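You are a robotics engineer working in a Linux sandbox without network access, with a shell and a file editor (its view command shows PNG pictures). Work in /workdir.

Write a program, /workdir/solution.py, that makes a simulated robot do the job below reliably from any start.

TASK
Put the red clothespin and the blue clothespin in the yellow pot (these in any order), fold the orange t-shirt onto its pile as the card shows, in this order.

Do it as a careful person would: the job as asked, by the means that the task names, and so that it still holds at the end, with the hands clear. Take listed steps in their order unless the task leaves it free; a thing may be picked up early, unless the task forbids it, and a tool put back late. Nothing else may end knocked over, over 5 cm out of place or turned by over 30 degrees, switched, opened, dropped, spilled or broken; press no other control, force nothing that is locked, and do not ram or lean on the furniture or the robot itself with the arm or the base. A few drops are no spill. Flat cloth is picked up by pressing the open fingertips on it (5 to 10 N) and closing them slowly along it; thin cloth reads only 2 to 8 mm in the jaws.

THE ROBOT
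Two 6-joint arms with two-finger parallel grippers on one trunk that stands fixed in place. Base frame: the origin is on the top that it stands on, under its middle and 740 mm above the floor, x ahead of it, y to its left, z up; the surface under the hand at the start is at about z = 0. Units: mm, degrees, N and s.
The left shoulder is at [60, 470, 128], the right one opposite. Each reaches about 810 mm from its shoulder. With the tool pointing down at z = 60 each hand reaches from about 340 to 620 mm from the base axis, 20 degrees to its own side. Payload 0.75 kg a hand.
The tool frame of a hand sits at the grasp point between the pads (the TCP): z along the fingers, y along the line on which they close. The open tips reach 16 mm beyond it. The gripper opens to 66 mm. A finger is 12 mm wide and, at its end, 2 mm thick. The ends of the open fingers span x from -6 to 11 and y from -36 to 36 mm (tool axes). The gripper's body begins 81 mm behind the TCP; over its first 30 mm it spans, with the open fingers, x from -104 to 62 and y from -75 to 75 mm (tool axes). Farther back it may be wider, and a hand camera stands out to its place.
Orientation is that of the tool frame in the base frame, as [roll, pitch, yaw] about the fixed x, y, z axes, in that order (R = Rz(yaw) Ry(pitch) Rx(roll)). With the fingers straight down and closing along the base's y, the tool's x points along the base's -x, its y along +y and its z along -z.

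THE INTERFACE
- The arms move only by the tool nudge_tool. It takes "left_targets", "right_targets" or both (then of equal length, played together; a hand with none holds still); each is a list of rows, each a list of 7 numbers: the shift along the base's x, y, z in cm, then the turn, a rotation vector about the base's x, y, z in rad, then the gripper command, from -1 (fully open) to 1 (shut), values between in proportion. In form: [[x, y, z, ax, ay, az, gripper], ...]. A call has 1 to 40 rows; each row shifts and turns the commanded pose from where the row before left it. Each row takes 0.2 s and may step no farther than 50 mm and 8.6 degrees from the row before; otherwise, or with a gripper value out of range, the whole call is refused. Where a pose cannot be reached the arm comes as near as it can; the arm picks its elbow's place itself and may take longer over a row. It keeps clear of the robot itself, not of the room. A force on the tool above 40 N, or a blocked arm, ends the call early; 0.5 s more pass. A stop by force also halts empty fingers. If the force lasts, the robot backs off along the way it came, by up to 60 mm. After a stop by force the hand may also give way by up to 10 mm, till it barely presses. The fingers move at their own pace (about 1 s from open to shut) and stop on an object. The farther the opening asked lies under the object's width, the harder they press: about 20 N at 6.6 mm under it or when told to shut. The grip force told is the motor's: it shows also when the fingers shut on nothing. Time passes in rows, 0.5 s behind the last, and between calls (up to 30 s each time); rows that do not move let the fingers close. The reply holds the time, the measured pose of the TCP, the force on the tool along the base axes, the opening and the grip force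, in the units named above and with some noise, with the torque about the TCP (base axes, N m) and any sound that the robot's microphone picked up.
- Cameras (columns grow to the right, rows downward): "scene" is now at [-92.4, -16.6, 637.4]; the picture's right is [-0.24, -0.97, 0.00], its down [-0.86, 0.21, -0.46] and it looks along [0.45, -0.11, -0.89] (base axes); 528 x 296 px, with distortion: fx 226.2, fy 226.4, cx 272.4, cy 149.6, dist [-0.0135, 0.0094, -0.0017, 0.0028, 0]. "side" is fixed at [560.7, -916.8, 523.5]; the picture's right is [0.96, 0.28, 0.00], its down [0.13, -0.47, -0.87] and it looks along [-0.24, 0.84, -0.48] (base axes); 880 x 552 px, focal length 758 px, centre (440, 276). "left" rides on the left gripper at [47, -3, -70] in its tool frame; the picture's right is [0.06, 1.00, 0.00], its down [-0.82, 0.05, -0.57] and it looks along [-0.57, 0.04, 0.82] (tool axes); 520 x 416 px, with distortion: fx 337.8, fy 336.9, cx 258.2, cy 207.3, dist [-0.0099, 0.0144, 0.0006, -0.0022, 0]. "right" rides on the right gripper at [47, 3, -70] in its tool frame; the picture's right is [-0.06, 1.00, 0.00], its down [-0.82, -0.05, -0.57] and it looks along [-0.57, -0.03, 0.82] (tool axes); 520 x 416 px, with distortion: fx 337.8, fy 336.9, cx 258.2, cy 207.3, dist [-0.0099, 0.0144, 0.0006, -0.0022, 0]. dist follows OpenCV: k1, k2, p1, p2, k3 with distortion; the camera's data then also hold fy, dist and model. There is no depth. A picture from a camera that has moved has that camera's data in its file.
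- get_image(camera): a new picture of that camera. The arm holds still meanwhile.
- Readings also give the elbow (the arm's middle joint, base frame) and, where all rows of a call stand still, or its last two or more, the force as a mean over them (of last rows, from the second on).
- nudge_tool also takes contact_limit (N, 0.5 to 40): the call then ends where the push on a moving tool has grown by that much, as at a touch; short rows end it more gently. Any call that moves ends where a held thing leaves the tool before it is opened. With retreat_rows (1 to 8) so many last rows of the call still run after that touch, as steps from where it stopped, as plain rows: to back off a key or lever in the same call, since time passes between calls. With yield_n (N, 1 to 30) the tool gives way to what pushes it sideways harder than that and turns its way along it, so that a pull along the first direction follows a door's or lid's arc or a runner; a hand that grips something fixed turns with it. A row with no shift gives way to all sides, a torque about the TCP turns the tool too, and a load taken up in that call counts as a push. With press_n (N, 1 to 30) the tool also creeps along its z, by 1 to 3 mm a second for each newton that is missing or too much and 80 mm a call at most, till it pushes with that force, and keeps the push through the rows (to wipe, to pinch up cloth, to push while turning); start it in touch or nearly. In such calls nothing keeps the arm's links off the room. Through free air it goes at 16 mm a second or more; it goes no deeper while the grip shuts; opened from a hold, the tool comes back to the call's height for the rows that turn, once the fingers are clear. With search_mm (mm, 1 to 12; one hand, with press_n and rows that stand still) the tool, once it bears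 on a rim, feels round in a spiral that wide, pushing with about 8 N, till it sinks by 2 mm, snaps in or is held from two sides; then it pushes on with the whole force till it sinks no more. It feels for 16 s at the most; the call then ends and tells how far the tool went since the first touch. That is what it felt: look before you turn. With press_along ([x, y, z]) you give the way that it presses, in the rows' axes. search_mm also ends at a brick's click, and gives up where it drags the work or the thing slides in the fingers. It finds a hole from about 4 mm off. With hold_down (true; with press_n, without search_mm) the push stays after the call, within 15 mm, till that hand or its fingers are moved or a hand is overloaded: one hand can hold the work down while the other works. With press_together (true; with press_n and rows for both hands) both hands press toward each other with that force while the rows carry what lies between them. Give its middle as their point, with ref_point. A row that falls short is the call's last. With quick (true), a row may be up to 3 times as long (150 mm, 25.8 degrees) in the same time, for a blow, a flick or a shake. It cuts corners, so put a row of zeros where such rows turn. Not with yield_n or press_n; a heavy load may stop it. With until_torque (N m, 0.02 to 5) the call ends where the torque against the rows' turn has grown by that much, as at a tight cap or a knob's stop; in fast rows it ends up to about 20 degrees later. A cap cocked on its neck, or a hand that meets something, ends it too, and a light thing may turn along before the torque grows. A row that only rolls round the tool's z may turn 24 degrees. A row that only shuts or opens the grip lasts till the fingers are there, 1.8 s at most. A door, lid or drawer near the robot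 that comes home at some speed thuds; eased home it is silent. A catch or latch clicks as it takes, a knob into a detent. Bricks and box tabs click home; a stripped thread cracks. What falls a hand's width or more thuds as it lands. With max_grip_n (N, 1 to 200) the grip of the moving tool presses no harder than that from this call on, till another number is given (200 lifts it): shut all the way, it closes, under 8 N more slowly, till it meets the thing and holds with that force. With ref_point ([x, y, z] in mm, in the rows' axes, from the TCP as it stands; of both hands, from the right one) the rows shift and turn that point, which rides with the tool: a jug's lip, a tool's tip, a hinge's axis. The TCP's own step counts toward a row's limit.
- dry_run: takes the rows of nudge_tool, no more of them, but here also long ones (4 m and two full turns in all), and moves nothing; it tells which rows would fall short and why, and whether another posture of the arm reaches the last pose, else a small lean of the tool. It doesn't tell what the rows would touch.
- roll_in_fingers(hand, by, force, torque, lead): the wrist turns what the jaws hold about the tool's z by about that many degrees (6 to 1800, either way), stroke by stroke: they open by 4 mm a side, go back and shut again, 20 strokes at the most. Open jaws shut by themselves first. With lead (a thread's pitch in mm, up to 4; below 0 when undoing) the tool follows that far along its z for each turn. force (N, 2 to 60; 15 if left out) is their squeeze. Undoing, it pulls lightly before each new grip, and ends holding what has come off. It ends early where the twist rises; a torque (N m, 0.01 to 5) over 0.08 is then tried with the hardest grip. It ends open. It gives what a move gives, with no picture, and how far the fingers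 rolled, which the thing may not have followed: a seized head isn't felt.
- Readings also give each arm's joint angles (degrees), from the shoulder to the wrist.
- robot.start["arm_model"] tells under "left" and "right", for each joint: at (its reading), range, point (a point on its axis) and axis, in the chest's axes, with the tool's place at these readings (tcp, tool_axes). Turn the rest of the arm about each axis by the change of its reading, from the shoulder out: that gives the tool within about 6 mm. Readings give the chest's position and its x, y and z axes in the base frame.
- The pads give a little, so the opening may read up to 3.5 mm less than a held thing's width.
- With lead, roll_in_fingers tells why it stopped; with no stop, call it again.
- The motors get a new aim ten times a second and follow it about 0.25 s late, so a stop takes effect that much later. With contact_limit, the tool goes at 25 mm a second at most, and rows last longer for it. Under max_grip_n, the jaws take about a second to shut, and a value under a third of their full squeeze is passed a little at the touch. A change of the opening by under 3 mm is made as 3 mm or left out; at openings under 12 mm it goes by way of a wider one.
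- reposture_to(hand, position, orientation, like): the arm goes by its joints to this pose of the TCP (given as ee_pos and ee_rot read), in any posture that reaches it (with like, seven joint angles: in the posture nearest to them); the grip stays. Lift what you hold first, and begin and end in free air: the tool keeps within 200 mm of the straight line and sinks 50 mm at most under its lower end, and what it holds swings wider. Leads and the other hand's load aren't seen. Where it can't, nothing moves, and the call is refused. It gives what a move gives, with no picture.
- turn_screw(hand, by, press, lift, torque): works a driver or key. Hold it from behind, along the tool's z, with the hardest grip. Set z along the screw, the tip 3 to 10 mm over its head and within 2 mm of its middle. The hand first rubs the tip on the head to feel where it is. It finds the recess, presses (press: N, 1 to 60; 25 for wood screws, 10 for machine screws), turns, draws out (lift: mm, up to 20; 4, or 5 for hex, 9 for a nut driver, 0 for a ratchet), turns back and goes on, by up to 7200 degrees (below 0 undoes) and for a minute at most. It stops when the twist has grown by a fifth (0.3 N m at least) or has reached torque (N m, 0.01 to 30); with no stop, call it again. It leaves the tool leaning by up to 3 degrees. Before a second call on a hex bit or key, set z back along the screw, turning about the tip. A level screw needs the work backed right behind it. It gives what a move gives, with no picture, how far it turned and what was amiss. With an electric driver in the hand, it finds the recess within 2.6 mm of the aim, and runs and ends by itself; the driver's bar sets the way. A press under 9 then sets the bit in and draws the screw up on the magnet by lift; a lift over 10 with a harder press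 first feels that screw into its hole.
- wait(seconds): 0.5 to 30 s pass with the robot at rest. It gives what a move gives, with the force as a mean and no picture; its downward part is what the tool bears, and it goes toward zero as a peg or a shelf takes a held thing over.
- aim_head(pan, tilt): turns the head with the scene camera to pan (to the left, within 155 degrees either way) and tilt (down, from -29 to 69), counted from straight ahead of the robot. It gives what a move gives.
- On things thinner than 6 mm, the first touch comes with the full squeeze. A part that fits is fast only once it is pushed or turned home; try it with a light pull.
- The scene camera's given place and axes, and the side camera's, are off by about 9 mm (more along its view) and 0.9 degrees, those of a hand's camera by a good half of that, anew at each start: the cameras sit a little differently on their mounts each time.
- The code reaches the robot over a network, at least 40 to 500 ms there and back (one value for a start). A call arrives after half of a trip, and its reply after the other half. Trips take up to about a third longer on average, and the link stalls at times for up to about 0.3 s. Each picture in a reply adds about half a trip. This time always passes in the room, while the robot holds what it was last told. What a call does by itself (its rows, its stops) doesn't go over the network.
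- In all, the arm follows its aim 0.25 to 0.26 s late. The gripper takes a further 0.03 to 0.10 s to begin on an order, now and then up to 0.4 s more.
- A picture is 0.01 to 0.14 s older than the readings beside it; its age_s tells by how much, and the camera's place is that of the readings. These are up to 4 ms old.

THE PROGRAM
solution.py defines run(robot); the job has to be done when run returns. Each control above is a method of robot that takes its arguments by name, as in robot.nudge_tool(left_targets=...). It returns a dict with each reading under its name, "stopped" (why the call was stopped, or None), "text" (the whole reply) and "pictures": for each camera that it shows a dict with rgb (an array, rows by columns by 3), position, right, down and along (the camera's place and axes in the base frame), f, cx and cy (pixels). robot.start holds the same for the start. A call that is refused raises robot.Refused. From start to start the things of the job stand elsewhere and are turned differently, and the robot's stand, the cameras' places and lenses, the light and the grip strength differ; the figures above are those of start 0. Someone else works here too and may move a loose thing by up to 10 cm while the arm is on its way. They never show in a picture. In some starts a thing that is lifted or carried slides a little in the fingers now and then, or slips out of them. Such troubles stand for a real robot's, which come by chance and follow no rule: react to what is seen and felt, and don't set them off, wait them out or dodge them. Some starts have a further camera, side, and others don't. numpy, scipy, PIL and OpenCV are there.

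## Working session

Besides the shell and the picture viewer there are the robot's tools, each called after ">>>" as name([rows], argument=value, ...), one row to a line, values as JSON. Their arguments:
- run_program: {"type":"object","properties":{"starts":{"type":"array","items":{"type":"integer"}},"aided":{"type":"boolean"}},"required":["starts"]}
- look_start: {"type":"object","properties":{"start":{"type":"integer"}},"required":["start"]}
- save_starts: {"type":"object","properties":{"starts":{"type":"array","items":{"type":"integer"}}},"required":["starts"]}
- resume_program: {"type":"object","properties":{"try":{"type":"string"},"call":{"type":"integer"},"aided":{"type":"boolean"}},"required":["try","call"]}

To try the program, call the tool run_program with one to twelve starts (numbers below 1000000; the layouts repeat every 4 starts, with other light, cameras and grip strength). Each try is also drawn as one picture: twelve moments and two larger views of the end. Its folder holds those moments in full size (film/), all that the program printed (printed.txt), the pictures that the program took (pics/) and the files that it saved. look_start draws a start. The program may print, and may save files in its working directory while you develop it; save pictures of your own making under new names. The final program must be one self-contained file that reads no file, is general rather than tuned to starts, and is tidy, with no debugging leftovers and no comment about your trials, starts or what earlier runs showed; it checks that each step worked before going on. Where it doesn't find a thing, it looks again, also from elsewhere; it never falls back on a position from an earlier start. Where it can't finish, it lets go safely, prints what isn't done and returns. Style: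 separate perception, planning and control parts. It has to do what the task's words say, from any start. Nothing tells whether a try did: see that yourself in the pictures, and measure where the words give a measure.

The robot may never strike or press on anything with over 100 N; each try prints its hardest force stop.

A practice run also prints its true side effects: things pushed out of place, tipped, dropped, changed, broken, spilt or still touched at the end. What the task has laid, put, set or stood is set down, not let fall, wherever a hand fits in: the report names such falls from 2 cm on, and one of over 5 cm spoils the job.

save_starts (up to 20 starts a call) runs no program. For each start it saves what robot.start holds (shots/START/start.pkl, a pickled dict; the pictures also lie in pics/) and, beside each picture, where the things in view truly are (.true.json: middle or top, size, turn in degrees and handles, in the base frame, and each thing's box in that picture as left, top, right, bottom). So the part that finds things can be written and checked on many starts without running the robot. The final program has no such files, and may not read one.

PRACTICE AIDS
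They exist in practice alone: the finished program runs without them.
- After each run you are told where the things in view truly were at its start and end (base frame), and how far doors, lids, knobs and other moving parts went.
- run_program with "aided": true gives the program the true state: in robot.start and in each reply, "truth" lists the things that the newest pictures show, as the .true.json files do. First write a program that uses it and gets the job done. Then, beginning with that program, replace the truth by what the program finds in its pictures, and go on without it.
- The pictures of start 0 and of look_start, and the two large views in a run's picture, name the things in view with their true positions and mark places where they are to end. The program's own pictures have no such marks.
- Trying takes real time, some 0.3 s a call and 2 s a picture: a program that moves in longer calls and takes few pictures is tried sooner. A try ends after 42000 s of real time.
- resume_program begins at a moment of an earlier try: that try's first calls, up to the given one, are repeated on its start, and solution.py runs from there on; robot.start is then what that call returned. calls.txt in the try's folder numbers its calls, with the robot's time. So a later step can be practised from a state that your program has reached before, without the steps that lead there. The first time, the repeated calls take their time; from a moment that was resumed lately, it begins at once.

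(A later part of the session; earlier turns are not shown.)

```bash
cd /workdir && cat sim/cloth.py sim/mesh.py sim/robot.py sim/render.py loc.py mont.py rd.py mk.sh
```

```text
import numpy as np, os, sys
sys.path.insert(0,os.path.dirname(__file__))
import jit, mesh
STEP=float(os.environ.get('STEP',15))
UV,SIDE,TRI,PANEL,POLY=mesh.build(STEP)
N=len(UV); NT=len(TRI); NK=256; DT=1/2000.; SUB=10
f4=lambda *s: np.zeros((*s,4),'f'); i4=lambda *s: np.zeros(s,'i4')
X=f4(N+NK); X0=f4(N+NK); V=f4(N+NK); ACC=f4(N); KT=f4(NK); KON=i4(NK)
U=f4(N); U[:,:2]=UV; SD=SIDE.astype('i4'); T=np.ascontiguousarray(TRI,'i4'); PN=(PANEL*2-1).astype('i4')
area=np.abs(np.linalg.det(UV[T[:,1:]]-UV[T[:,:1]]))/2
M=np.zeros(N); np.add.at(M,T.ravel(),np.repeat(area/3,3)); M=np.maximum(M,M.mean()*.6)
W=np.zeros(N+NK,'f'); W[:N]=1/M
ed={}
for t,(a,b,c) in enumerate(T):
    for p,q,r in ((a,b,c),(b,c,a),(c,a,b)): ed.setdefault((min(p,q),max(p,q)),[]).append((r,t))
def spread(rows):
    # order constraints so that neighbours in the list share no vertex
    col=[]; used=[set() for _ in range(N)]
    for r in rows:
        k=0
        while any(k in used[v] for v in r): k+=1
        col.append(k); [used[v].add(k) for v in r]
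    return np.argsort(col,kind='stable')
E=np.array(list(ed),'i4'); E=np.ascontiguousarray(E[spread(E)]); NE=len(E)
EL=np.linalg.norm(UV[E[:,0]]-UV[E[:,1]],axis=1).astype('f')
EW=(W[E]/W[E].sum(1,keepdims=True)).astype('f')
bi=[];bk=[];bs=[];sm=[]
def cot(a,b): return (a@b)/abs(a[0]*b[1]-a[1]*b[0])
for (p,q),l in ed.items():
    if len(l)<2: continue
    (r,t0),(s,t1)=l
    x0,x1,x2,x3=UV[[p,q,r,s]]; e0=x1-x0
    c01,c02,c03,c04=cot(e0,x2-x0),cot(e0,x3-x0),cot(-e0,x2-x1),cot(-e0,x3-x1)
    bi.append((p,q,r,s)); bk.append((c03+c04,c01+c02,-c01-c03,-c02-c04)); bs.append(1/(area[t0]+area[t1])); sm.append(PANEL[t0]!=PANEL[t1])
o=spread(bi); BI=np.array(bi,'i4')[o].copy(); BK=np.array(bk,'f')[o].copy(); BS=np.array(bs)[o]; SM=np.array(sm)[o]; NB=len(BI); BC=f4(NB)
PAR=np.zeros(16,'f')   # 0 h,1 mu cloth,2 mu table,3 air damp,4 compress,5 edge x,6 viscosity,7 finger mu
def params(c=20.,h=2.2,mu=.5,mut=.5,damp=2.5,comp=.25,seam=0.,visc=.02):
    PAR[:5]=h,mu,mut,damp,comp; PAR[6]=visc; PAR[7]=.6
    k=9810*c**3*BS*np.where(SM,seam,1.)*DT*DT
    BC[:]=BK*W[BI]*(k/(1+k*(BK**2*W[BI]).sum(1)))[:,None]
params(); PAR[5]=480
BOX=f4(6,5); NBOX=i4(1)       # centre, 3 axes, half sizes
MAXC=60000; CI=i4(MAXC,4); CB=f4(MAXC); CN=f4(MAXC); NC=i4(1); CS=np.zeros(MAXC,'f')
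PREV=i4(N+NK,12); NPREV=i4(N+NK); TMP=i4(12)
MAXP=400; PI=i4(MAXP,3); PB=f4(MAXP); P0=f4(MAXP); P1=f4(MAXP); NP=i4(1)
HS=8192; HEAD=i4(HS+1); CELL=i4(N+NK); ORD=i4(N+NK); CELLS=12.
CAND=i4(MAXC,2); SGN=i4(N+NK,12); NSGN=i4(N+NK)
def _hash(i:'i',j:'i',k:'i')->'i':
    return ((i&31)+((j&15)<<5)+((k&15)<<9))
def broad():
    h=PAR[0]; tt=DT*SUB*1.3
    for i in range(HS+1): HEAD[i]=0
    for i in range(N+NK):
        c=HS
        if i<N or KON[max(i-N,0)]>0:
            p=X[i]*(1/CELLS)+400.0
            c=_hash(int(p.x),int(p.y),int(p.z))
        CELL[i]=c; HEAD[c]+=1; NSGN[i]=0
    for i in range(1,HS+1): HEAD[i]+=HEAD[i-1]
    for i in range(N+NK):
        HEAD[CELL[i]]-=1; ORD[HEAD[CELL[i]]]=i
    n=0
    for t in range(NT):
        a=T[t,0]; b=T[t,1]; c=T[t,2]; xa=X[a]; e1=X[b]-xa; e2=X[c]-xa
        vt=(V[a]+V[b]+V[c])*0.33333
        m=h+1.0+min(norm(vt)*tt,4.0)
        lo=xa+min(min(e1,e2),vec())-m; hi=xa+max(max(e1,e2),vec())+m
        nn=cross(e1,e2); l2=dot(nn,nn)+1e-6; nr=nn*(1/sqrt(l2)); g1=cross(e2,nn)*(1/l2); g2=cross(nn,e1)*(1/l2)
        l=lo*(1/CELLS)+400.0; u=hi*(1/CELLS)+400.0
        for k in range(int(l.z),int(u.z)+1):
            for j in range(int(l.y),int(u.y)+1):
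                for i in range(int(l.x),int(u.x)+1):
                    q=_hash(i,j,k)
                    for s in range(HEAD[q],HEAD[q+1]):
                        v=ORD[s]; r=X[v]-xa; d=dot(r,nr); b1=dot(r,g1); b2=dot(r,g2); b0=1-b1-b2
                        if min(min(b1,b2),b0)>-0.09 and abs(d)<h+6 and v!=a and v!=b and v!=c:
                            if abs(d)<h+0.8+abs(dot(V[v]-vt,nr))*tt and n<MAXC and NSGN[v]<12:
                                sg=1 if d>0 else -1
                                if abs(d)<h:
                                    for z in range(NPREV[v]):
                                        if (PREV[v,z]>>1)==t: sg=(PREV[v,z]&1)*2-1
                                b0=max(b0,0.0); b1=max(b1,0.0); b2=max(b2,0.0); w=1/(b0+b1+b2); b0*=w; b1*=w; b2*=w
                                hh=h
                                if v<N:
                                    du=norm(U[a]*b0+U[b]*b1+U[c]*b2-U[v])
                                    if SD[v]*PN[t]>=0:
                                        if du<7: continue
                                    elif du<8 and abs(d)<h*1.3: sg=-1
                                    if SD[v]*PN[t]<0 and du<20:
                                        hh=h*(1.0-0.8*(b0*(SD[a]==0)+b1*(SD[b]==0)+b2*(SD[c]==0)))
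                                else: hh=h*0.5+1.0
                                SGN[v,NSGN[v]]=t*2+(sg>0); NSGN[v]+=1
                                CI[n,0]=v; CI[n,1]=a; CI[n,2]=b; CI[n,3]=c
                                CB[n]=vec(b0,b1,b2,1/(W[v]+W[a]*b0*b0+W[b]*b1*b1+W[c]*b2*b2)); CN[n]=nr*sg; CS[n]=hh
                                n+=1
    NC[0]=n
    for i in range(N+NK):
        NPREV[i]=NSGN[i]
        for z in range(NSGN[i]): PREV[i,z]=SGN[i,z]
def _slide(p:'v',p0:'v',n:'v',d:'f',mu:'f')->'v':
    r=p-p0; r=r-n*dot(r,n)
    return p+n*d-r*min(1.0,mu*d/(norm(r)+1e-9))
def run(frames:'i'):
    tot=frames*SUB; h=PAR[0]; comp=PAR[4]; hh=h*0.5
    for k in range(NK): V[N+k]=(KT[k]-X[N+k])*(1/(DT*tot))
    for st in range(tot):
        if st%SUB==0:
            for k in range(NE):
                a=E[k,0]; b=E[k,1]; dv=(V[b]-V[a])*PAR[6]
                V[a]+=dv; V[b]-=dv
            broad()
        dm=1-PAR[3]*DT
        for i in range(N):
            X0[i]=X[i]; X[i]+=(V[i]*dm+(ACC[i]+vec(0,0,-9810))*DT)*DT
        for i in range(N,N+NK):
            X0[i]=X[i]; X[i]+=V[i]*DT
        for k in range(NB):
            a=BI[k,0]; b=BI[k,1]; c=BI[k,2]; d=BI[k,3]; xa=X[a]; xb=X[b]; xc=X[c]; xd=X[d]
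            r=(xb-xa)*BK[k,1]+(xc-xa)*BK[k,2]+(xd-xa)*BK[k,3]
            X[a]=xa-r*BC[k,0]; X[b]=xb-r*BC[k,1]; X[c]=xc-r*BC[k,2]; X[d]=xd-r*BC[k,3]
        for k in range(NE):
            a=E[k,0]; b=E[k,1]; r=X[b]-X[a]; s=1-EL[k]/(norm(r)+1e-6)
            r=r*max(s,s*comp)
            X[a]+=r*EW[k,0]; X[b]-=r*EW[k,1]
        for k in range(NP[0]):
            a=PI[k,0]; b=PI[k,1]; c=PI[k,2]; w=PB[k]
            r=(P0[k]+(P1[k]-P0[k])*((st+1)/tot)-X[a]*w.x-X[b]*w.y-X[c]*w.z)*(w.w/dot(w,w))
            r=r*min(1.0,8.0/(norm(r)+1e-6))
            X[a]+=r*w.x; X[b]+=r*w.y; X[c]+=r*w.z
        for k in range(NC[0]):
            v=CI[k,0]; a=CI[k,1]; b=CI[k,2]; c=CI[k,3]; w=CB[k]; n=CN[k]
            r=X[v]-X[a]*w.x-X[b]*w.y-X[c]*w.z; pen=min(CS[k]-dot(r,n),0.35)
            if pen>0:
                r=r-(X0[v]-X0[a]*w.x-X0[b]*w.y-X0[c]*w.z); r=r-n*dot(r,n)
                r=(n*pen-r*min(1.0,PAR[1]*pen/(norm(r)+1e-9)))*w.w
                X[v]+=r*W[v]; X[a]-=r*(W[a]*w.x); X[b]-=r*(W[b]*w.y); X[c]-=r*(W[c]*w.z)
        for i in range(N):
            p=X[i]
            if p.z<95:
                if p.z<hh and p.z>-30 and p.x<PAR[5]+3:
                    if p.x<PAR[5]-5: p=_slide(p,X0[i],vec(0,0,1),hh-p.z,PAR[2])
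                    else:
                        r=vec(p.x-PAR[5]+5,0,max(p.z+8-hh,0.0)); s=norm(r)+1e-6
                        if s<8: p=_slide(p,X0[i],r*(1/s),8-s,PAR[2])
                if p.x<48 and abs(p.y)<48:
                    s=sqrt(p.x*p.x+p.y*p.y)+1e-6
                    if s<48: p=_slide(p,X0[i],vec(p.x/s,p.y/s,0),min(48-s,1.0),0.3)
            for k in range(NBOX[0]):
                r=p-BOX[k,0]
                if dot(r,r)<BOX[k,4,3]:
                    x=dot(r,BOX[k,1]); y=dot(r,BOX[k,2]); z=dot(r,BOX[k,3])
                    px=BOX[k,4,0]+hh-abs(x); py=BOX[k,4,1]+hh-abs(y); pz=BOX[k,4,2]+hh-abs(z); s=min(min(px,py),pz)
                    if s>0:
                        n=BOX[k,3]*(1.0 if z>0 else -1.0)
                        if s==px: n=BOX[k,1]*(1.0 if x>0 else -1.0)
                        elif s==py: n=BOX[k,2]*(1.0 if y>0 else -1.0)
                        p=_slide(p,X0[i],n,min(s,1.0),BOX[k,0,3])
            p=p*vec(1,1,1,0); X[i]=p; r=(p-X0[i])*(1/DT); V[i]=r*min(1.0,2500.0/(norm(r)+1e-3))
RAYT=i4(64); RAYB=f4(64)
def ray(ox:'f',oy:'f',oz:'f',dx:'f',dy:'f',dz:'f',ln:'f')->'i':
    o=vec(ox,oy,oz); d=vec(dx,dy,dz); n=0
    for t in range(NT):
        a=X[T[t,0]]; s=o-a
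        if dot(s,s)>(ln+30)*(ln+30): continue
        e1=X[T[t,1]]-a; e2=X[T[t,2]]-a; p=cross(d,e2); det=dot(e1,p)
        if abs(det)<1e-6: continue
        u=dot(s,p)/det; q=cross(s,e1); v=dot(d,q)/det; z=dot(e2,q)/det
        if u>=0 and v>=0 and u+v<=1 and z>=0 and z<=ln and n<64:
            RAYT[n]=t; RAYB[n]=vec(1-u-v,u,v,z); n+=1
    return n
def raster(P:'pv',F:'pi',nf:'i',w:'i',h:'i',ID:'pi',B:'pv'):
    """P: (col,row,1/depth); B: barycentrics and 1/depth (must be zeroed)"""
    for t in range(nf):
        a=P[F[3*t]]; b=P[F[3*t+1]]; c=P[F[3*t+2]]
        if min(min(a.z,b.z),c.z)<=0: continue
        det=(b.x-a.x)*(c.y-a.y)-(b.y-a.y)*(c.x-a.x)
        if abs(det)<1e-9: continue
        lo=max(min(min(a,b),c),vec()); hi=min(max(max(a,b),c),vec(w-1,h-1))
        if lo.x>hi.x or lo.y>hi.y: continue
        for y in range(int(lo.y),int(hi.y)+1):
            for x in range(int(lo.x),int(hi.x)+1):
                u=((x-a.x)*(c.y-a.y)-(y-a.y)*(c.x-a.x))/det; v=((b.x-a.x)*(y-a.y)-(b.y-a.y)*(x-a.x))/det
                if u>=0 and v>=0 and u+v<=1:
                    p=(1-u-v)*a.z; q=u*b.z; r=v*c.z; z=p+q+r
                    if z>B[y*w+x].w:
                        B[y*w+x]=vec(p/z,q/z,r/z,z); ID[y*w+x]=t
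J=jit.compile(_hash,broad,_slide,run,ray,raster)
def hits(o,d,ln):
    n=J.ray(*map(float,o),*map(float,d),float(ln)); return RAYT[:n].copy(),RAYB[:n].copy()
def flat(x=260,y=0,yaw=90,up=True,z=0):
    a=np.radians(yaw); s=1 if up else -1
    u=UV[:,0]*s; v=UV[:,1]-225     # yaw = direction from hem to collar
    X[:N,0]=x+v*np.cos(a)+u*np.sin(a); X[:N,1]=y+v*np.sin(a)-u*np.cos(a); X[:N,2]=z+PAR[0]*(1+.5*SIDE*s); V[:]=0; NPREV[:]=0; NP[0]=0
def vid(u,v,side=None):
    d=np.linalg.norm(UV-[u,v],axis=1)
    if side is not None: d=d+1e3*(SIDE*side<0)
    return int(d.argmin())
KEYS=[vid(*p) for p in (POLY[1],POLY[-1],POLY[4],POLY[-4],POLY[7])]
if __name__=='__main__':
    import time
    flat(); t=time.time(); J.run(150); print(N,time.time()-t,NC,X[:N,2].max())
    for key in (KEYS[0],KEYS[2],vid(0,250)):
        flat(); PI[0]=key; PB[0]=(1,0,0,1); NP[0]=1; P1[0]=X[key]; t=time.time()
        for k in range(200):
            P0[0]=P1[0]
            if k<140: P1[0,2]+=4
            J.run(4)
        print(time.time()-t,NC,(P1[0,2]-X[KEYS,2]).round(),np.ptp(X[:N,:3],axis=0),np.abs(V[:N]).max())
import numpy as np, cv2
from scipy.spatial import Delaunay
# half outline (u across, v from hem), mm
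HALF = np.array([(0,0),(140,0),(140,322),(190,294),(229,343),(138,429),(58,450),(0,446)],float)
OPEN = [True,False,False,True,False,False,True]     # is the edge after each point an opening
SCOOP = 52.
def build(step=15., half=None):
    H = HALF if half is None else half
    poly = np.vstack([H, (H[1:-1]*[-1,1])[::-1]]); op = OPEN+OPEN[::-1]
    pts=[]; seam=[]
    for i in range(len(poly)):
        a,b=poly[i],poly[(i+1)%len(poly)]; n=max(1,round(np.linalg.norm(b-a)/step))
        for k in range(n):
            pts.append(a+(b-a)*k/n); seam.append((not op[i]) or (k==0 and not op[i-1]))
    nw,top=H[6]
    for t in np.linspace(0,np.pi,13)[1:-1]: pts.append(np.array([nw*np.cos(t),top-SCOOP*np.sin(t)])); seam.append(False)
    fixed=np.array(pts); nb=len(pts); pc=poly.astype('f').reshape(-1,1,2)
    for j,v in enumerate(np.arange(step*.866,460,step*.866)):
        for u in (np.arange(-30,31)+.5*(j%2))*step:
            if cv2.pointPolygonTest(pc,(float(u),float(v)),True)>step*.55 and np.linalg.norm(fixed-[u,v],axis=1).min()>step*.6:
                pts.append(np.array([u,v])); seam.append(False)
    P=np.array(pts); seam=np.array(seam)
    for it in range(6):
        F=Delaunay(P).simplices
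        c=P[F].mean(1); e1=P[F[:,1]]-P[F[:,0]]; e2=P[F[:,2]]-P[F[:,0]]; ar=e1[:,0]*e2[:,1]-e1[:,1]*e2[:,0]
        F[ar<0]=F[ar<0][:,::-1]
        F=F[np.array([cv2.pointPolygonTest(pc,(float(x),float(y)),True)>.5 for x,y in c])&(abs(ar)>5)]
        if it<5:
            acc=np.zeros_like(P); w=np.zeros(len(P))
            for k in range(3): np.add.at(acc,F[:,k],P[F].mean(1)); np.add.at(w,F[:,k],1)
            P[nb:]=(acc/np.maximum(w,1)[:,None])[nb:]
    c=P[F].mean(1); front=F[(c[:,0]/nw)**2+((c[:,1]-top)/SCOOP)**2>1]
    n=len(P); idx=np.where(seam,np.arange(n),np.arange(n)+n)
    T=np.vstack([F[:,::-1],idx[front]]); panel=np.r_[np.zeros(len(F)),np.ones(len(front))].astype(int)   # 1 = front, its normal +z when face up
    UV=np.vstack([P,P]); side=np.r_[np.where(seam,0,-1),np.ones(n)].astype(int)
    used=np.unique(T); m=-np.ones(2*n,int); m[used]=np.arange(len(used))
    return UV[used],side[used],m[T],panel,poly
if __name__=='__main__':
    UV,side,T,panel,poly=build(); print(len(UV),len(T))
"""Stand-in for the robot with my own cloth model."""
import sys,os,math,pickle,time
sys.path[:0]=[os.path.dirname(__file__),'/workdir/src']
import numpy as np, cv2
from scipy.spatial.transform import Rotation as Rot
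import cloth as C, render as RD
from control import joints,SHOULDER,orient,about,UP,HANDS,compass,point
FZ=np.array([15,10,5,0,-6,-12,-19,-26,-34,-42,-50,-60.]); FP=np.array([(x,s,z) for s in(-1,1) for x in(-4.5,4.5) for z in FZ]+[(0,s*2,z) for s in (-1,1) for z in FZ[3:]])
LAY=[(480,(298,400,88),(259,-334,101)),(480,(318,414,73),(251,-377,71)),(480,(369,414,82),(251,-357,81)),(430,(334,453,93),(180,-294,83))]
class Hand: pass
class Robot:
    class Refused(Exception): pass
    def __init__(s,seed=0,state='heap',aided=False,out=None,cloth=None,noise=1.):
        s.rng=r=np.random.default_rng(seed); s.t=0; s.out=out; s.n=0; s.aided=aided; s.warn=[]; s.lat=r.uniform(.05,.5); s.film=[]; s.nextf=0; s.noise=noise
        if out: os.makedirs(out,exist_ok=True); os.system(f'rm -f {out}/*')
        s.edge,s.pile,s.pot=LAY[seed%4]; C.PAR[5]=s.edge; C.params(**(cloth or {})); C.KON[:]=0; C.NP[0]=0; C.ACC[:]=0
        s.pan,s.tilt=r.uniform(-30,5),r.uniform(50,65); s.f=r.uniform(190,255); s.light=(r.uniform(-.5,.5),r.uniform(-.5,.5),1)
        s.err={c:(r.normal(0,4*noise if c=='scene' else 2*noise,3),Rot.from_rotvec(r.normal(0,np.radians(.55 if c=='scene' else .3)*noise,3)).as_matrix()) for c in ('scene',)+HANDS}
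        s.h={}
        for k,n in enumerate(HANDS):
            h=s.h[n]=Hand(); h.cp=np.array([300.,430*(1-2*k),300]); h.cR=orient(); h.cg=66.; h.p=h.cp.copy(); h.R=h.cR.copy(); h.g=66.; h.pins=[]; h.tips=[]; h.k=k*128; h.floor=0
            h.dp=r.normal(0,2.5*noise,3); h.dR=Rot.from_rotvec(r.normal(0,np.radians(1.8)*noise,3)).as_matrix(); h.layers=0; h.touch=False; h.stop=0
        C.NBOX[0]=0
        if isinstance(state,str) and state=='heap': s.heap()
< truncated lines 272-310 >
...                 if slide: q[2]=z
                    C.PI[n]=C.T[t]; C.PB[n]=(*b,.8); C.P0[n,:3]=C.X[C.T[t],:3].T@b if not hasattr(h,'prev') else h.prev.get((t,b[0]),C.X[C.T[t],:3].T@b); C.P1[n,:3]=q; n+=1
                    h.__dict__.setdefault('prev',{})[(t,b[0])]=q
        C.NP[0]=n
    def rays(s,h,zs=(14,9,4,-2,-8,-14)):
        p,R=s.true(h); out=[]; most=0
        for x in(-5,0,5):
            for z in zs:
                t,b=C.hits(p+R@[x,-h.g/2-1.5,z],R[:,1],h.g+3); most=max(most,len(t))
                out+=[(tt,bb[:3].astype(float),np.array([x,bb[3]-h.g/2-1.5,z]),0,0) for tt,bb in zip(t,b)]
        return out,most
    def fingers(s,h,dt):
        if h.cg<h.g-.05 and not h.pins:
            cl=s.clearance(h)
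            for k,q,c in zip((-1,1),s.tipsw(h),cl):
                if c<2.5 and h.touch and not any(t[3]==k for t in h.tips):
                    p,R=s.true(h)
                    for x in(-4,4):
                        o=q+R[:,0]*x; z=s.surface(q[:2]); t,b=C.hits((o[0],o[1],z+30),(0,0,-1),31)
                        for tt,bb in zip(t,b):
                            w=C.X[C.T[tt],:3].T@bb[:3]; h.tips.append((tt,bb[:3].astype(float),R.T@(w-p)-[0,k*h.g/2,0],k,w[2]))
            if h.tips:
                p,R=s.true(h); l=(C.X[:C.N,:3]-p)@R; C.ACC[:,2]=np.where((abs(l[:,1])<h.g/2-4)&(abs(l[:,0])<25)&(l[:,2]>0)&(h.g>15),40000,C.ACC[:,2])
            h.g=max(h.cg,h.g-70*dt)
            if h.g<30:
                pins,n=s.rays(h)
                if (n or h.tips) and h.g<=max(n,2)*C.PAR[0]*1.05+2:
                    p,R=s.true(h); h.pins=pins[::max(1,len(pins)//50)]+[(t,b,R.T@(C.X[C.T[t],:3].T@b-p),0,0) for t,b,*_ in h.tips]; h.tips=[]; h.layers=max(n,2); h.prev={}
        elif h.cg>h.g+.05:
            h.g=min(h.cg,h.g+70*dt); h.pins=[]; h.tips=[]; h.prev={}
    def advance(s,T,press=()):
        dt=.02
        for _ in range(int(round(T/dt))):
            C.ACC[:]=0; busy=False
            for n,h in s.h.items():
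                a=1-math.exp(-dt/.15); old=h.p.copy(); g=h.g
                if n in press:
                    c=min(s.clearance(h))
                    if c>0 and h.cg>=h.g-.05: h.cp=h.cp+h.cR[:,2]*16*dt
                h.p=h.p+(h.cp-h.p)*a; h.R=Rot.from_rotvec(Rot.from_matrix(h.cR@h.R.T).as_rotvec()*a).as_matrix()@h.R
                if h.p[2]<110:
                    c=min(s.clearance(h)) if not h.tips else min(q[2]-s.surface(q[:2]) for q in s.tipsw(h))-2*C.PAR[0]
                    h.touch=c<.8 or bool(h.tips)
                    if c<0: h.p[2]-=c
                    if h.p[2]-h.cp[2]>25: s.warning(n+' presses hard')
                else: h.touch=False
                s.fingers(h,dt); busy|=np.linalg.norm(C.X[:C.N,:3]-h.p,axis=1).min()<130
            s.push(); s.t+=dt
            s.still=0 if busy or np.abs(C.V[:C.N]).max()>15 else s.still+1
            if s.still<15: C.J.run(4)
            else: C.X[C.N:]=C.KT
            if s.out and s.t>=s.nextf and s.film is not None: s.film.append((s.t,C.X[:C.N,:3].copy(),s.things())); s.nextf=s.t+.49
    def warning(s,w):
        if not s.warn or s.warn[-1][1]!=w: s.warn.append((round(s.t,1),w))
    def nudge_tool(s,left_targets=None,right_targets=None,quick=False,press_n=None,contact_limit=None,**kw):
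        rows={n:r for n,r in zip(HANDS,(left_targets,right_targets)) if r is not None}; L={len(r) for r in rows.values()}; assert len(L)==1 and max(L)<=40
        s.advance(s.lat/2); pr=tuple(rows) if press_n else (); text=''; stopped=None
        for i in range(max(L)):
            for n,r in rows.items():
                q=np.array(r[i]); k=3 if quick else 1; h=s.h[n]
                if np.linalg.norm(q[:3])>5*k or np.linalg.norm(q[3:6])>.1501*k or abs(q[6])>1: raise s.Refused(str(q))
                j=joints(n,h.cp+q[:3]*10,Rot.from_rotvec(q[3:6]).as_matrix()@h.cR)
                if j is None or j[1]>70 or j[1]<-104 or j[2]>178 or j[4]>126 or j[4]<9 or abs(j[3])>175 or abs(j[5])>175: s.warning(f'{n} joint limit {None if j is None else j.round()} at {h.cp.round()}'[:16] if s.warn and s.t-s.warn[-1][0]<1 else f'{n} joint limit {None if j is None else j.round()} at {h.cp.round()}')
                h.cg=(1-q[6])*33
            for k in range(2):
                for n,r in rows.items(): h=s.h[n]; h.cp=h.cp+np.array(r[i][:3])*5; h.cR=Rot.from_rotvec(np.array(r[i][3:6])/2).as_matrix()@h.cR
                s.advance(.1,pr)
            if all(not np.any(np.abs(r[i][:6])>1e-9) for r in rows.values()):
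                for k in range(16):
                    if all(s.h[n].pins or abs(s.h[n].g-s.h[n].cg)<.1 for n in rows): break
                    s.advance(.1,pr)
            s.collide()
        s.advance(.5,pr); s.advance(s.lat/2); s.n+=1
        for n in pr: s.h[n].cp=s.h[n].p.copy()
        return s.reply()
    def collide(s):
        B=[]
        for n,h in s.h.items():
            pts=h.p+np.array([(x,y,z) for x in(-104,-20,62) for y in(-75,0,75) for z in(-81,-111)]+[(0,0,z) for z in(0,-40,-150,-200)])@h.R.T; B.append(pts)
            if any(q[2]<s.surface(q[:2]) for q in pts): s.warning(n+' body hits table')
            e=s.elbow(n); w=h.p-200*h.R[:,2]; q=np.vstack([pts,e+(w-e)*np.linspace(0,1,8)[:,None]])
            if (np.hypot(q[:,0]+q[:,2]*.2,q[:,1])<np.where(q[:,2]<90,50,30)).any(): s.warning(n+' hits post')
        if np.linalg.norm(B[0][:,None]-B[1],axis=2).min()<35: s.warning('hands collide')
    def elbow(s,n):
        h=s.h[n]; j=joints(n,h.p,h.R)
        if j is None: return (SHOULDER[n]+h.p-200*h.R[:,2])/2
        a=math.radians(j[1]+11.3); return SHOULDER[n]+306*point(compass(j[0])*math.sin(a),math.cos(a))
    def wait(s,seconds): s.advance(seconds+s.lat); s.n+=1; return s.reply()
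    def aim_head(s,pan,tilt): s.pan,s.tilt=pan,tilt; s.advance(1.2); s.n+=1; return s.reply()
    def truth(s):
        X=C.X[:C.N,:3]; return [dict(name='orange t-shirt',centre=X.mean(0).round().tolist(),own_corners=X[C.KEYS[:4]].round().tolist(),neck=X[C.KEYS[4]].round().tolist(),top_z=float(X[:,2].max().round()),lies_open=round(cover(X),2))]
    def reply(s):
        r={'time_s':round(s.t,1),'stopped':None,'text':'','head pan, tilt':[s.pan,s.tilt],'pictures':{}}
        for n,h in s.h.items():
            r[n+'_ee_pos']=h.p.round(1).tolist(); r[n+'_ee_rot']=Rot.from_matrix(h.R).as_euler('xyz',degrees=True).tolist(); r[n+'_finger_gap']=.9*h.layers if h.pins else round(h.g,1); r[n+'_ft_force']=[0,0,0]
        if s.aided: r['truth']=s.truth()
        return r
    def things(s):
        K=(.2,.2,.2); o=[RD.box((s.edge-400,0,-15),np.eye(3),(400,600,15),(.85,.86,.87)),RD.box((*s.pile[:2],31),about(UP,s.pile[2]),(94,114,10),(.6,.8,.62)),RD.box((s.pile[0]-10,s.pile[1],10),about(UP,s.pile[2]-3),(94,114,10),(.25,.42,.6)),
          RD.box((*s.pot[:2],20),about(UP,s.pot[2]),(55,55,20),(.95,.78,.15)),RD.beam((0,0,0),(-8,0,70),38,(.4,.4,.45)),RD.beam((0,0,0),(-110,0,520),16,(.3,.3,.4))]
        for n,h in s.h.items():
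            p,R=s.true(h); e=s.elbow(n); w=p-200*R[:,2]
            o+=[RD.beam(SHOULDER[n]*[1,1,0],SHOULDER[n],70,K),RD.beam(SHOULDER[n],e,22,K),RD.beam(e,w,22,K),RD.box(p+R@[-8,0,-96],R,(30,75,15),K),RD.box(p+R@[-8,0,-150],R,(30,30,50),K)]
            for k in(-1,1):
                v,f,c=RD.box((0,0,0),np.eye(3),(1,1,1),K); v=np.array([(a*(6 if z>0 else 14),k*(h.g/2+(b>0)*(2 if z>0 else 25)),16 if z>0 else -81) for a,b,z in v]); o.append((p+v@R.T,f,c))
        return o
    def camera(s,c):
        if c=='scene':
            R=Rot.from_euler('ZY',[s.pan,s.tilt],degrees=True).as_matrix(); p=np.array([-160,0,716.9])+R@[102.7,0,25]; A=np.c_[-R[:,1],-R[:,2],R[:,0]]; k=dict(f=s.f,cx=266.,cy=149.); size=(528,296); tp,tA=p,A
        else:
            h=s.h[c]; g=1 if c=='left' else -1; A0=np.array([[.06*g,1,0],[-.82,.05*g,-.57],[-.57,.035*g,.82]]).T; u,_,vt=np.linalg.svd(A0); A0=u@vt; o=np.array([47,-3*g,-70.])
            p=h.p+h.R@o; A=h.R@A0; tp,tR=s.true(h); tp=tp+tR@o; tA=tR@A0; k=dict(f=337.8,cx=258.2,cy=207.3); size=(520,416)
        mk=lambda p,A: dict(position=p,right=A[:,0],down=A[:,1],along=A[:,2],fy=k['f'],dist=np.zeros(5),age_s=.04,**k)
        return mk(p,A),mk(tp+s.err[c][0],s.err[c][1]@tA),size
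    def image(s,c,save=True):
        cam,true,size=s.camera(c); cam['rgb']=RD.render(true,s.things(),s.light,s.rng,*size,ss=2 if c=='scene' else 1)
        if s.out and save: cv2.imwrite(f'{s.out}/{s.n:03d}_{c}.png',cam['rgb'][...,::-1])
        return cam
    def get_image(s,camera):
        s.advance(s.lat*1.5); s.n+=1; r={'stopped':None,'text':'taken','pictures':{camera:s.image(camera)} if camera!='side' else {'side':None}}
        if s.aided: r['truth']=s.truth()
        return r
    def movie(s,path,t0=0,t1=1e9,n=24,cols=6,eye=(950,-520,620),at=(280,0,170),size=(320,280),f=400):
        fr=[x for x in s.film if t0<=x[0]<=t1]; fr=[fr[int(i)] for i in np.linspace(0,len(fr)-1,n)]
        z=np.array(at,float)-eye; z/=np.linalg.norm(z); x=np.cross(z,UP); x/=np.linalg.norm(x); cam=dict(position=np.array(eye,float),right=x,down=np.cross(z,x),along=z,f=f,cx=size[0]/2,cy=size[1]/2); ims=[]
        for t,X,th in fr:
            im=RD.render(cam,th,s.light,s.rng,*size,X=X)[...,::-1].copy(); cv2.putText(im,'%.1f'%t,(3,14),0,.5,(0,255,255),1); ims.append(im)
        cv2.imwrite(path,np.vstack([np.hstack(ims[i:i+cols]) for i in range(0,n,cols)]))
def cover(X):
    m=np.zeros((400,400),np.uint8); P=((X[:,:2]-X[:,:2].mean(0))/2+200).round().astype('i4')
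    for t in P[C.T]: cv2.fillConvexPoly(m,t,1)
    return float(m.sum()*4/(C.area[C.PANEL==0].sum()*1.014))
import numpy as np, cv2, cloth as C
def texture():
    """albedo factor over (u,v) at 1 mm, per panel; u in -240..240, v in -5..460"""
    out=[]
    H=C.mesh.HALF; px=lambda p,s: (int((p[0]*s+240)*16),int((p[1]+5)*16))
    for front in (0,1):
        t=np.ones((470,480,3),'f')*np.array([1,.47,.2],'f')
        k=np.zeros((470,480),np.uint8)
        for s in (1,-1):
            ln=lambda a,b,w=1,c=255: cv2.line(k,px(a,s),px(b,s),c,w,cv2.LINE_AA,4)
            ln((0,12),(140,12),2,170)
            d=(H[5]-H[4])/np.linalg.norm(H[5]-H[4]); ln(H[3]+d*12,H[4]+d*12,2,170)
            ln(H[2],H[5],2,170); ln(H[2]+(7,0),H[5]+(7,-6),2,170)
            cv2.ellipse(k,(240,455),(72,66 if front else 18),0,0,360,170,2,cv2.LINE_AA)
        t*=1-.4*k[...,None]/255
        if front:
            cv2.circle(t,(240,335),26,(1,.95,.75),-1)
            u=np.arange(-45,46)
            for v in (295,280,265): cv2.polylines(t,[np.c_[u+240,v+4*np.sin(u/9)].astype('i4')],False,(.25,.25,.45),6)
        out.append(t)
    return np.vstack(out)
TEX=texture()
BOXF=np.array([[0,1,3],[0,3,2],[4,6,7],[4,7,5],[0,4,5],[0,5,1],[2,3,7],[2,7,6],[0,2,6],[0,6,4],[1,5,7],[1,7,3]])
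SG=np.array([[i,j,k] for i in (-1,1) for j in (-1,1) for k in (-1,1)],float)
def box(c,R,half,col): return (np.asarray(c)+(SG*half)@np.asarray(R).T,BOXF,col)
def beam(a,b,w,col):
    d=np.asarray(b,float)-a; n=np.linalg.norm(d); z=d/n; x=np.cross(z,[.01,.02,1]); x/=np.linalg.norm(x)
    return box((np.asarray(a)+b)/2,np.c_[x,np.cross(z,x),z],(w,w,n/2),col)
def zbuf(Q,F,w,h):
    P=np.zeros((len(Q),4),'f'); P[:,:3]=Q; ID=np.full((h,w),-1,'i4'); B=np.zeros((h,w,4),'f')
    C.J.raster(P,F,len(F),w,h,ID,B); return ID,B
def normals(X):
    fn=np.cross(X[C.T[:,1]]-X[C.T[:,0]],X[C.T[:,2]]-X[C.T[:,0]]); vn=np.zeros((2,C.N,3))
    for k in range(3): np.add.at(vn,(C.PANEL,C.T[:,k]),fn)
    return vn/(np.linalg.norm(vn,axis=-1,keepdims=True)+1e-9)
def render(cam,things,light,rng,w,h,X=None,ss=2):
    X=C.X[:C.N,:3] if X is None else X
    Vs=[X]; Fs=[C.T]; col=[np.ones((C.NT,3))]; n=C.N
    for v,f,c in things: Vs.append(v); Fs.append(f+n); n+=len(v); col.append(np.tile(c,(len(f),1)))
    Vs=np.vstack(Vs); F=np.ascontiguousarray(np.vstack(Fs),'i4'); col=np.vstack(col).astype('f')
    q=(Vs-cam['position'])@np.c_[cam['right'],cam['down'],cam['along']]; z=np.where(q[:,2]>5,q[:,2],-1)
    ID,B=zbuf(np.c_[(q[:,0]/z*cam['f']+cam['cx']+.5)*ss-.5,(q[:,1]/z*cam['f']+cam['cy']+.5)*ss-.5,1/z],F,w*ss,h*ss)
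    m=ID>=0; t=ID[m]; b=B[m][:,:3]; P=np.einsum('nk,nkd->nd',b,Vs.astype('f')[F[t]])
    fn=np.cross(Vs[F[:,1]]-Vs[F[:,0]],Vs[F[:,2]]-Vs[F[:,0]]); fn/=np.linalg.norm(fn,axis=1,keepdims=True)+1e-9
    nr=fn[t]; alb=col[t]; c=t<C.NT; tc=t[c]
    if c.any():
        nr[c]=np.einsum('nk,nkd->nd',b[c],normals(X)[C.PANEL[tc][:,None],C.T[tc]])
        uv=np.einsum('nk,nkd->nd',b[c],C.UV[C.T[tc]])
        outside=(fn[tc]*(cam['position']-P[c])).sum(1)>0
        alb[c]=TEX[(uv[:,1]+5.5).astype(int)+470*(C.PANEL[tc]*outside),(uv[:,0]+240.5).astype(int)]*.95
    nr*=np.sign((fn[t]*(cam['position']-P)).sum(1))[:,None]
    l=np.asarray(light,float); l/=np.linalg.norm(l); e=np.cross(l,[0,1,0]); e/=np.linalg.norm(e); A=np.c_[e,np.cross(l,e),l]
    o=np.array([250,0,100]); s=(Vs-o)@A; _,SB=zbuf(np.c_[s[:,:2]/3+250,s[:,2]+2000],F,500,500)
    s=(P+nr*3-o)@A; i=np.clip((s[:,:2]/3+250.5).astype(int),0,499); lit=SB[i[:,1],i[:,0],3]<s[:,2]+2004
    sh=.55+.12*nr[:,2]+.38*np.maximum(nr@l,0)*lit
    im=np.empty((h*ss,w*ss,3),'f'); im[:]=(.55,.48,.42); im[m]=alb*sh[:,None]
    im=cv2.resize(im,(w,h),interpolation=cv2.INTER_AREA)
    return np.clip(im*255+rng.normal(0,2,im.shape),0,255).astype(np.uint8)
import sys,os,time,importlib.util
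os.environ['OMP_NUM_THREADS']=os.environ['OPENBLAS_NUM_THREADS']='1'
sys.path.insert(0,'/workdir/sim')
import robot as RB, cloth as C, numpy as np, cv2
def load(path='/workdir/solution.py'):
    sp=importlib.util.spec_from_file_location('sol',path); m=importlib.util.module_from_spec(sp); sp.loader.exec_module(m); return m
def play(seed,path='/workdir/solution.py',fn='run',**kw):
    out=f'/workdir/loc/{seed}'; r=RB.Robot(seed,out=out,**kw); os.chdir(out); t=time.time(); m=load(path)
    try: getattr(m,fn)(r)
    finally: os.chdir('/workdir')
    print(seed,'sim %.0f real %.0f'%(r.t,time.time()-t),r.warn[:8]); return r
if __name__=='__main__':
    for s in sys.argv[1:]: play(int(s),aided=True).movie(f'/workdir/tmp/m{s}.png')
import sys,glob,cv2,numpy as np,os
# mont.py out cols width files...
out,cols,w=sys.argv[1],int(sys.argv[2]),int(sys.argv[3])
ims=[]
for f in sys.argv[4:]:
    im=cv2.imread(f); h=int(im.shape[0]*w/im.shape[1]); im=cv2.resize(im,(w,h),interpolation=cv2.INTER_AREA if w<im.shape[1] else cv2.INTER_CUBIC)
    p=f.split('/'); lab=(p[1][:3]+p[1][9:]+' ' if p[0]=='runs' else '')+os.path.basename(f)[:-4]
    cv2.putText(im,lab,(3,13),0,0.45,(0,0,0),3);cv2.putText(im,lab,(3,13),0,0.45,(0,255,255),1); ims.append(im)
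rows=[]
for i in range(0,len(ims),cols):
    r=ims[i:i+cols]; H=max(x.shape[0] for x in r)
    r=[np.vstack([x,np.zeros((H-x.shape[0],w,3),np.uint8)]) for x in r]+[np.zeros((H,w,3),np.uint8)]*(cols-len(r))
    rows.append(np.hstack(r))
cv2.imwrite(out,np.vstack(rows))
import pickle
def calls(d):
    out=[]
    with open(d+'/calls.pkl','rb') as f:
        while True:
            try: out.append(pickle.load(f))
            except EOFError: return out
#!/bin/bash
cat "$@" > /workdir/solution.py; python3 -m py_compile /workdir/solution.py; date
```

View /workdir/start0/pics/000_scene.png

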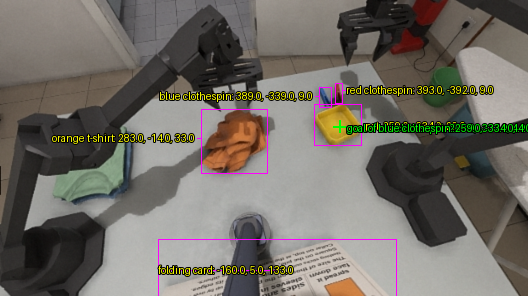

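View /workdir/start0/pics/000_side.png

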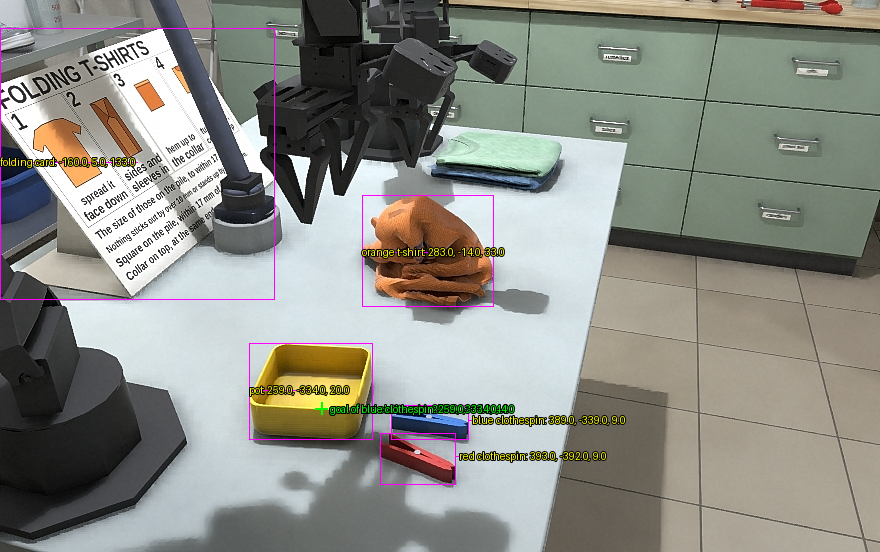

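```bash
cd /workdir && sed -n 24,68p sim/robot.py; cat loc/0/log.txt | cut -c1-200 | head -40
```

```text
        if isinstance(state,str) and state=='heap': s.heap()
        elif isinstance(state,tuple): C.flat(*state)
        else: C.X[:C.N,:3]=state; C.V[:]=0; C.NPREV[:]=0
        C.NBOX[0]=4
        s.setbox(0,(*s.pile[:2],21),about(UP,s.pile[2]),(94,114,21),.7); s.setbox(1,(*s.pot[:2],20),about(UP,s.pot[2]),(55,55,20),.4)
        s.push(); C.X[C.N:]=C.KT; s.still=0; s.advance(.2)
        s.start=s.reply(); s.start['pictures']={c:s.image(c,False) for c in ('scene',)}
    def heap(s):
        r=s.rng; C.PAR[5]=2000; C.flat(600,0,r.uniform(0,360),r.random()<.5); k=r.integers(C.N); C.PI[0]=k; C.PB[0]=(1,0,0,1); C.NP[0]=1; C.P1[0]=C.X[k]
        for i in range(220):
            C.P0[0]=C.P1[0]
            if i<70: C.P1[0,2]+=8
            elif i>100: C.P1[0,2]-=4; C.P1[0,:2]+=1.5*compass(i*9)
            C.J.run(4)
        C.NP[0]=0; C.J.run(150); C.X[:C.N,:2]+=np.array([s.edge-200,r.uniform(-20,60)])-C.X[:C.N,:2].mean(0); C.PAR[5]=s.edge
    def setbox(s,k,c,R,half,mu):
        C.BOX[k,0]=(*c,mu); C.BOX[k,1:4,:3]=R.T; C.BOX[k,4]=(*half,(np.linalg.norm(half)+3)**2)
    def true(s,h): return h.p+h.dp,h.dR@h.R
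    def surface(s,xy):
        q=about(UP,-s.pile[2])[:2,:2]@(xy-np.array(s.pile[:2]))
        return 42. if abs(q[0])<94 and abs(q[1])<114 else (0. if xy[0]<s.edge else -700)
    def tipsw(s,h):
        p,R=s.true(h); return [p+R@[0,k*(h.g/2+1),16] for k in(-1,1)]
    def clearance(s,h):
        out=[]
        for q in s.tipsw(h):
            z=s.surface(q[:2]); t,b=C.hits((q[0],q[1],z+40),(0,0,-1),41); out.append(q[2]-z-(len(t)*C.PAR[0] if not h.pins else 0))
        return out
    def push(s):
        n=0
        for j,h in enumerate(s.h.values()):
            p,R=s.true(h); L=FP.copy(); L[:,1]=np.sign(FP[:,1])*(h.g/2+1+(abs(FP[:,1])>1)*(16-FP[:,2])*.18)
            C.KT[h.k:h.k+len(L),:3]=p+L@R.T; on=np.ones(len(L),bool)
            if h.tips or h.pins: on=FP[:,2]<(-15 if h.pins else 8)
            C.KON[h.k:h.k+len(L)]=on; s.setbox(2+j,p+R@[-10,0,-121],R,(45,75,40),.3)
            for pins,slide in((h.pins,0),(h.tips,1)):
                for t,b,l,k,z in pins:
                    if n>=C.MAXP: break
                    q=p+R@(l+[0,k*(h.g/2),0])
                    if slide: q[2]=z
                    C.PI[n]=C.T[t]; C.PB[n]=(*b,.8); C.P0[n,:3]=C.X[C.T[t],:3].T@b if not hasattr(h,'prev') else h.prev.get((t,b[0]),C.X[C.T[t],:3].T@b); C.P1[n,:3]=q; n+=1
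                    h.__dict__.setdefault('prev',{})[(t,b[0])]=q
        C.NP[0]=n
    def rays(s,h,zs=(14,9,4,-2,-8,-14)):
        p,R=s.true(h); out=[]; most=0
   truth [[367, 69, 1], [227, 161, 1], [206, -99, 1], [286, 163, 1], [328, 5, 4]] 0.34 63.0
grip #3 t=6.7 real=2 | l [280  19  55] e[0 0 0] F[0 0 0] g0.0 | r [ 260 -300  330] e[0 0 0] F[0 0 0] g66.0
lift #4 t=10.1 real=3 | l [310  20 560] e[0 0 0] F[0 0 0] g0.0 | r [ 260 -300  330] e[0 0 0] F[0 0 0] g66.0
   truth [[373, 67, 2], [215, 170, 1], [206, -100, 1], [289, 163, 1], [329, 6, 4]] 0.35 63.0
   truth [[373, 67, 2], [215, 170, 1], [206, -100, 1], [289, 163, 1], [329, 5, 4]] 0.35 63.0
pre #7 t=13.6 real=4 | l [310  20 560] e[0 0 0] F[0 0 0] g0.0 | r [ 373 -190   14] e[0 0 0] F[0 0 0] g66.0
   truth [[373, 67, 2], [215, 170, 1], [206, -100, 1], [289, 163, 1], [329, 5, 4]] 0.35 63.0
air #10 t=17.5 real=5 | l [310  20 560] e[0 0 0] F[0 0 0] g0.0 | r [373  75  13] e[0 0 0] F[0 0 0] g1.8
hang #12 t=23.4 real=7 | l [260 250 330] e[0 0 0] F[0 0 0] g66.0 | r [310 -20 560] e[0 0 0] F[0 0 0] g1.8
   truth [[400, 22, 518], [352, 11, 275], [351, 13, 299], [206, -26, 139], [316, -95, 208]] 0.14 562.0
   truth [[400, 21, 519], [355, 11, 276], [355, 13, 299], [213, -20, 137], [318, -98, 208]] 0.14 562.0
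pre #15 t=26.2 real=7 | l [213 190 149] e[0 0 0] F[0 0 0] g66.0 | r [310 -20 560] e[0 0 0] F[0 0 0] g1.8
   truth [[400, 20, 517], [351, 12, 276], [351, 14, 299], [217, -5, 136], [308, -108, 210]] 0.13 563.0
air #18 t=30.0 real=8 | l [217 -13 147] e[0 0 0] F[0 0 0] g0.0 | r [310 -20 560] e[0 0 0] F[0 0 0] g1.8
   truth [[399, 19, 516], [345, 16, 275], [346, 18, 298], [235, 23, 134], [290, -124, 215]] 0.13 563.0
   truth [[400, 19, 516], [347, 17, 275], [348, 19, 299], [238, 24, 133], [295, -123, 215]] 0.13 563.0
pre #23 t=34.4 real=10 | l [238 190 145] e[0 0 0] F[0 0 0] g66.0 | r [310 -20 560] e[0 0 0] F[0 0 0] g1.8
   truth [[399, 19, 516], [346, 17, 275], [347, 19, 298], [236, 24, 133], [293, -123, 215]] 0.13 563.0
air #26 t=38.0 real=11 | l [236  16 144] e[0 0 0] F[0 0 0] g0.0 | r [310 -20 560] e[0 0 0] F[0 0 0] g1.8
   truth [[400, 19, 516], [347, 16, 275], [348, 18, 299], [233, 17, 134], [293, -120, 214]] 0.13 563.0
   truth [[400, 19, 516], [347, 16, 275], [347, 18, 299], [233, 18, 134], [294, -120, 214]] 0.13 563.0
pre #31 t=42.1 real=12 | l [233 190 146] e[0 0 0] F[0 0 0] g66.0 | r [310 -20 560] e[0 0 0] F[0 0 0] g1.8
   truth [[400, 19, 516], [347, 16, 275], [347, 18, 298], [233, 18, 134], [294, -120, 214]] 0.13 563.0
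air #34 t=45.8 real=13 | l [233  10 145] e[0 0 0] F[0 0 0] g0.0 | r [310 -20 560] e[0 0 0] F[0 0 0] g1.8
   truth [[400, 19, 516], [347, 16, 275], [348, 18, 298], [232, 15, 134], [295, -119, 213]] 0.13 563.0
   truth [[400, 19, 517], [347, 16, 275], [348, 18, 299], [232, 15, 134], [296, -118, 213]] 0.13 563.0
pre #39 t=49.9 real=14 | l [232 190 146] e[0 0 0] F[0 0 0] g66.0 | r [310 -20 560] e[0 0 0] F[0 0 0] g1.8
   truth [[400, 19, 517], [347, 16, 275], [348, 18, 299], [232, 15, 134], [296, -119, 213]] 0.13 563.0
air #42 t=53.5 real=15 | l [232   7 145] e[0 0 0] F[0 0 0] g0.0 | r [310 -20 560] e[0 0 0] F[0 0 0] g1.8
   truth [[400, 19, 516], [347, 16, 275], [347, 18, 299], [232, 14, 134], [295, -119, 213]] 0.13 563.0
   truth [[400, 19, 516], [346, 16, 275], [347, 18, 299], [231, 14, 134], [296, -119, 213]] 0.13 563.0
pre #47 t=57.7 real=16 | l [231 190 146] e[0 0 0] F[0 0 0] g66.0 | r [310 -20 560] e[0 0 0] F[0 0 0] g1.8
   truth [[400, 19, 516], [347, 16, 275], [348, 18, 299], [231, 14, 134], [296, -118, 213]] 0.13 563.0
air #50 t=61.3 real=17 | l [231   6 145] e[0 0 0] F[0 0 0] g0.0 | r [310 -20 560] e[0 0 0] F[0 0 0] g1.8
W 457.29938771006465
spread #53 t=66.8 real=19 | l [470 165 440] e[0 0 0] F[0 0 0] g66.0 | r [ 470 -165  440] e[0 0 0] F[0 0 0] g1.8
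   truth [[568, -135, 394], [504, -133, 150], [504, -130, 174], [400, -121, 13], [470, -288, 101]] 0.13 440.0
laid #56 t=72.0 real=20 | l [ 90 165  30] e[0 0 0] F[0 0 0] g66.0 | r [  90 -165   30] e[0 0 0] F[0 0 0] g1.8
free #58 t=77.1 real=22 | l [210 430 300] e[0 0 0] F[0 0 0] g66.0 | r [ 210 -430  300] e[0 0 0] F[0 0 0] g66.0
   truth [[159, -95, 3], [320, -95, 46], [301, -93, 35], [437, -58, 1], [411, -295, 7]] 0.47 61.0
```

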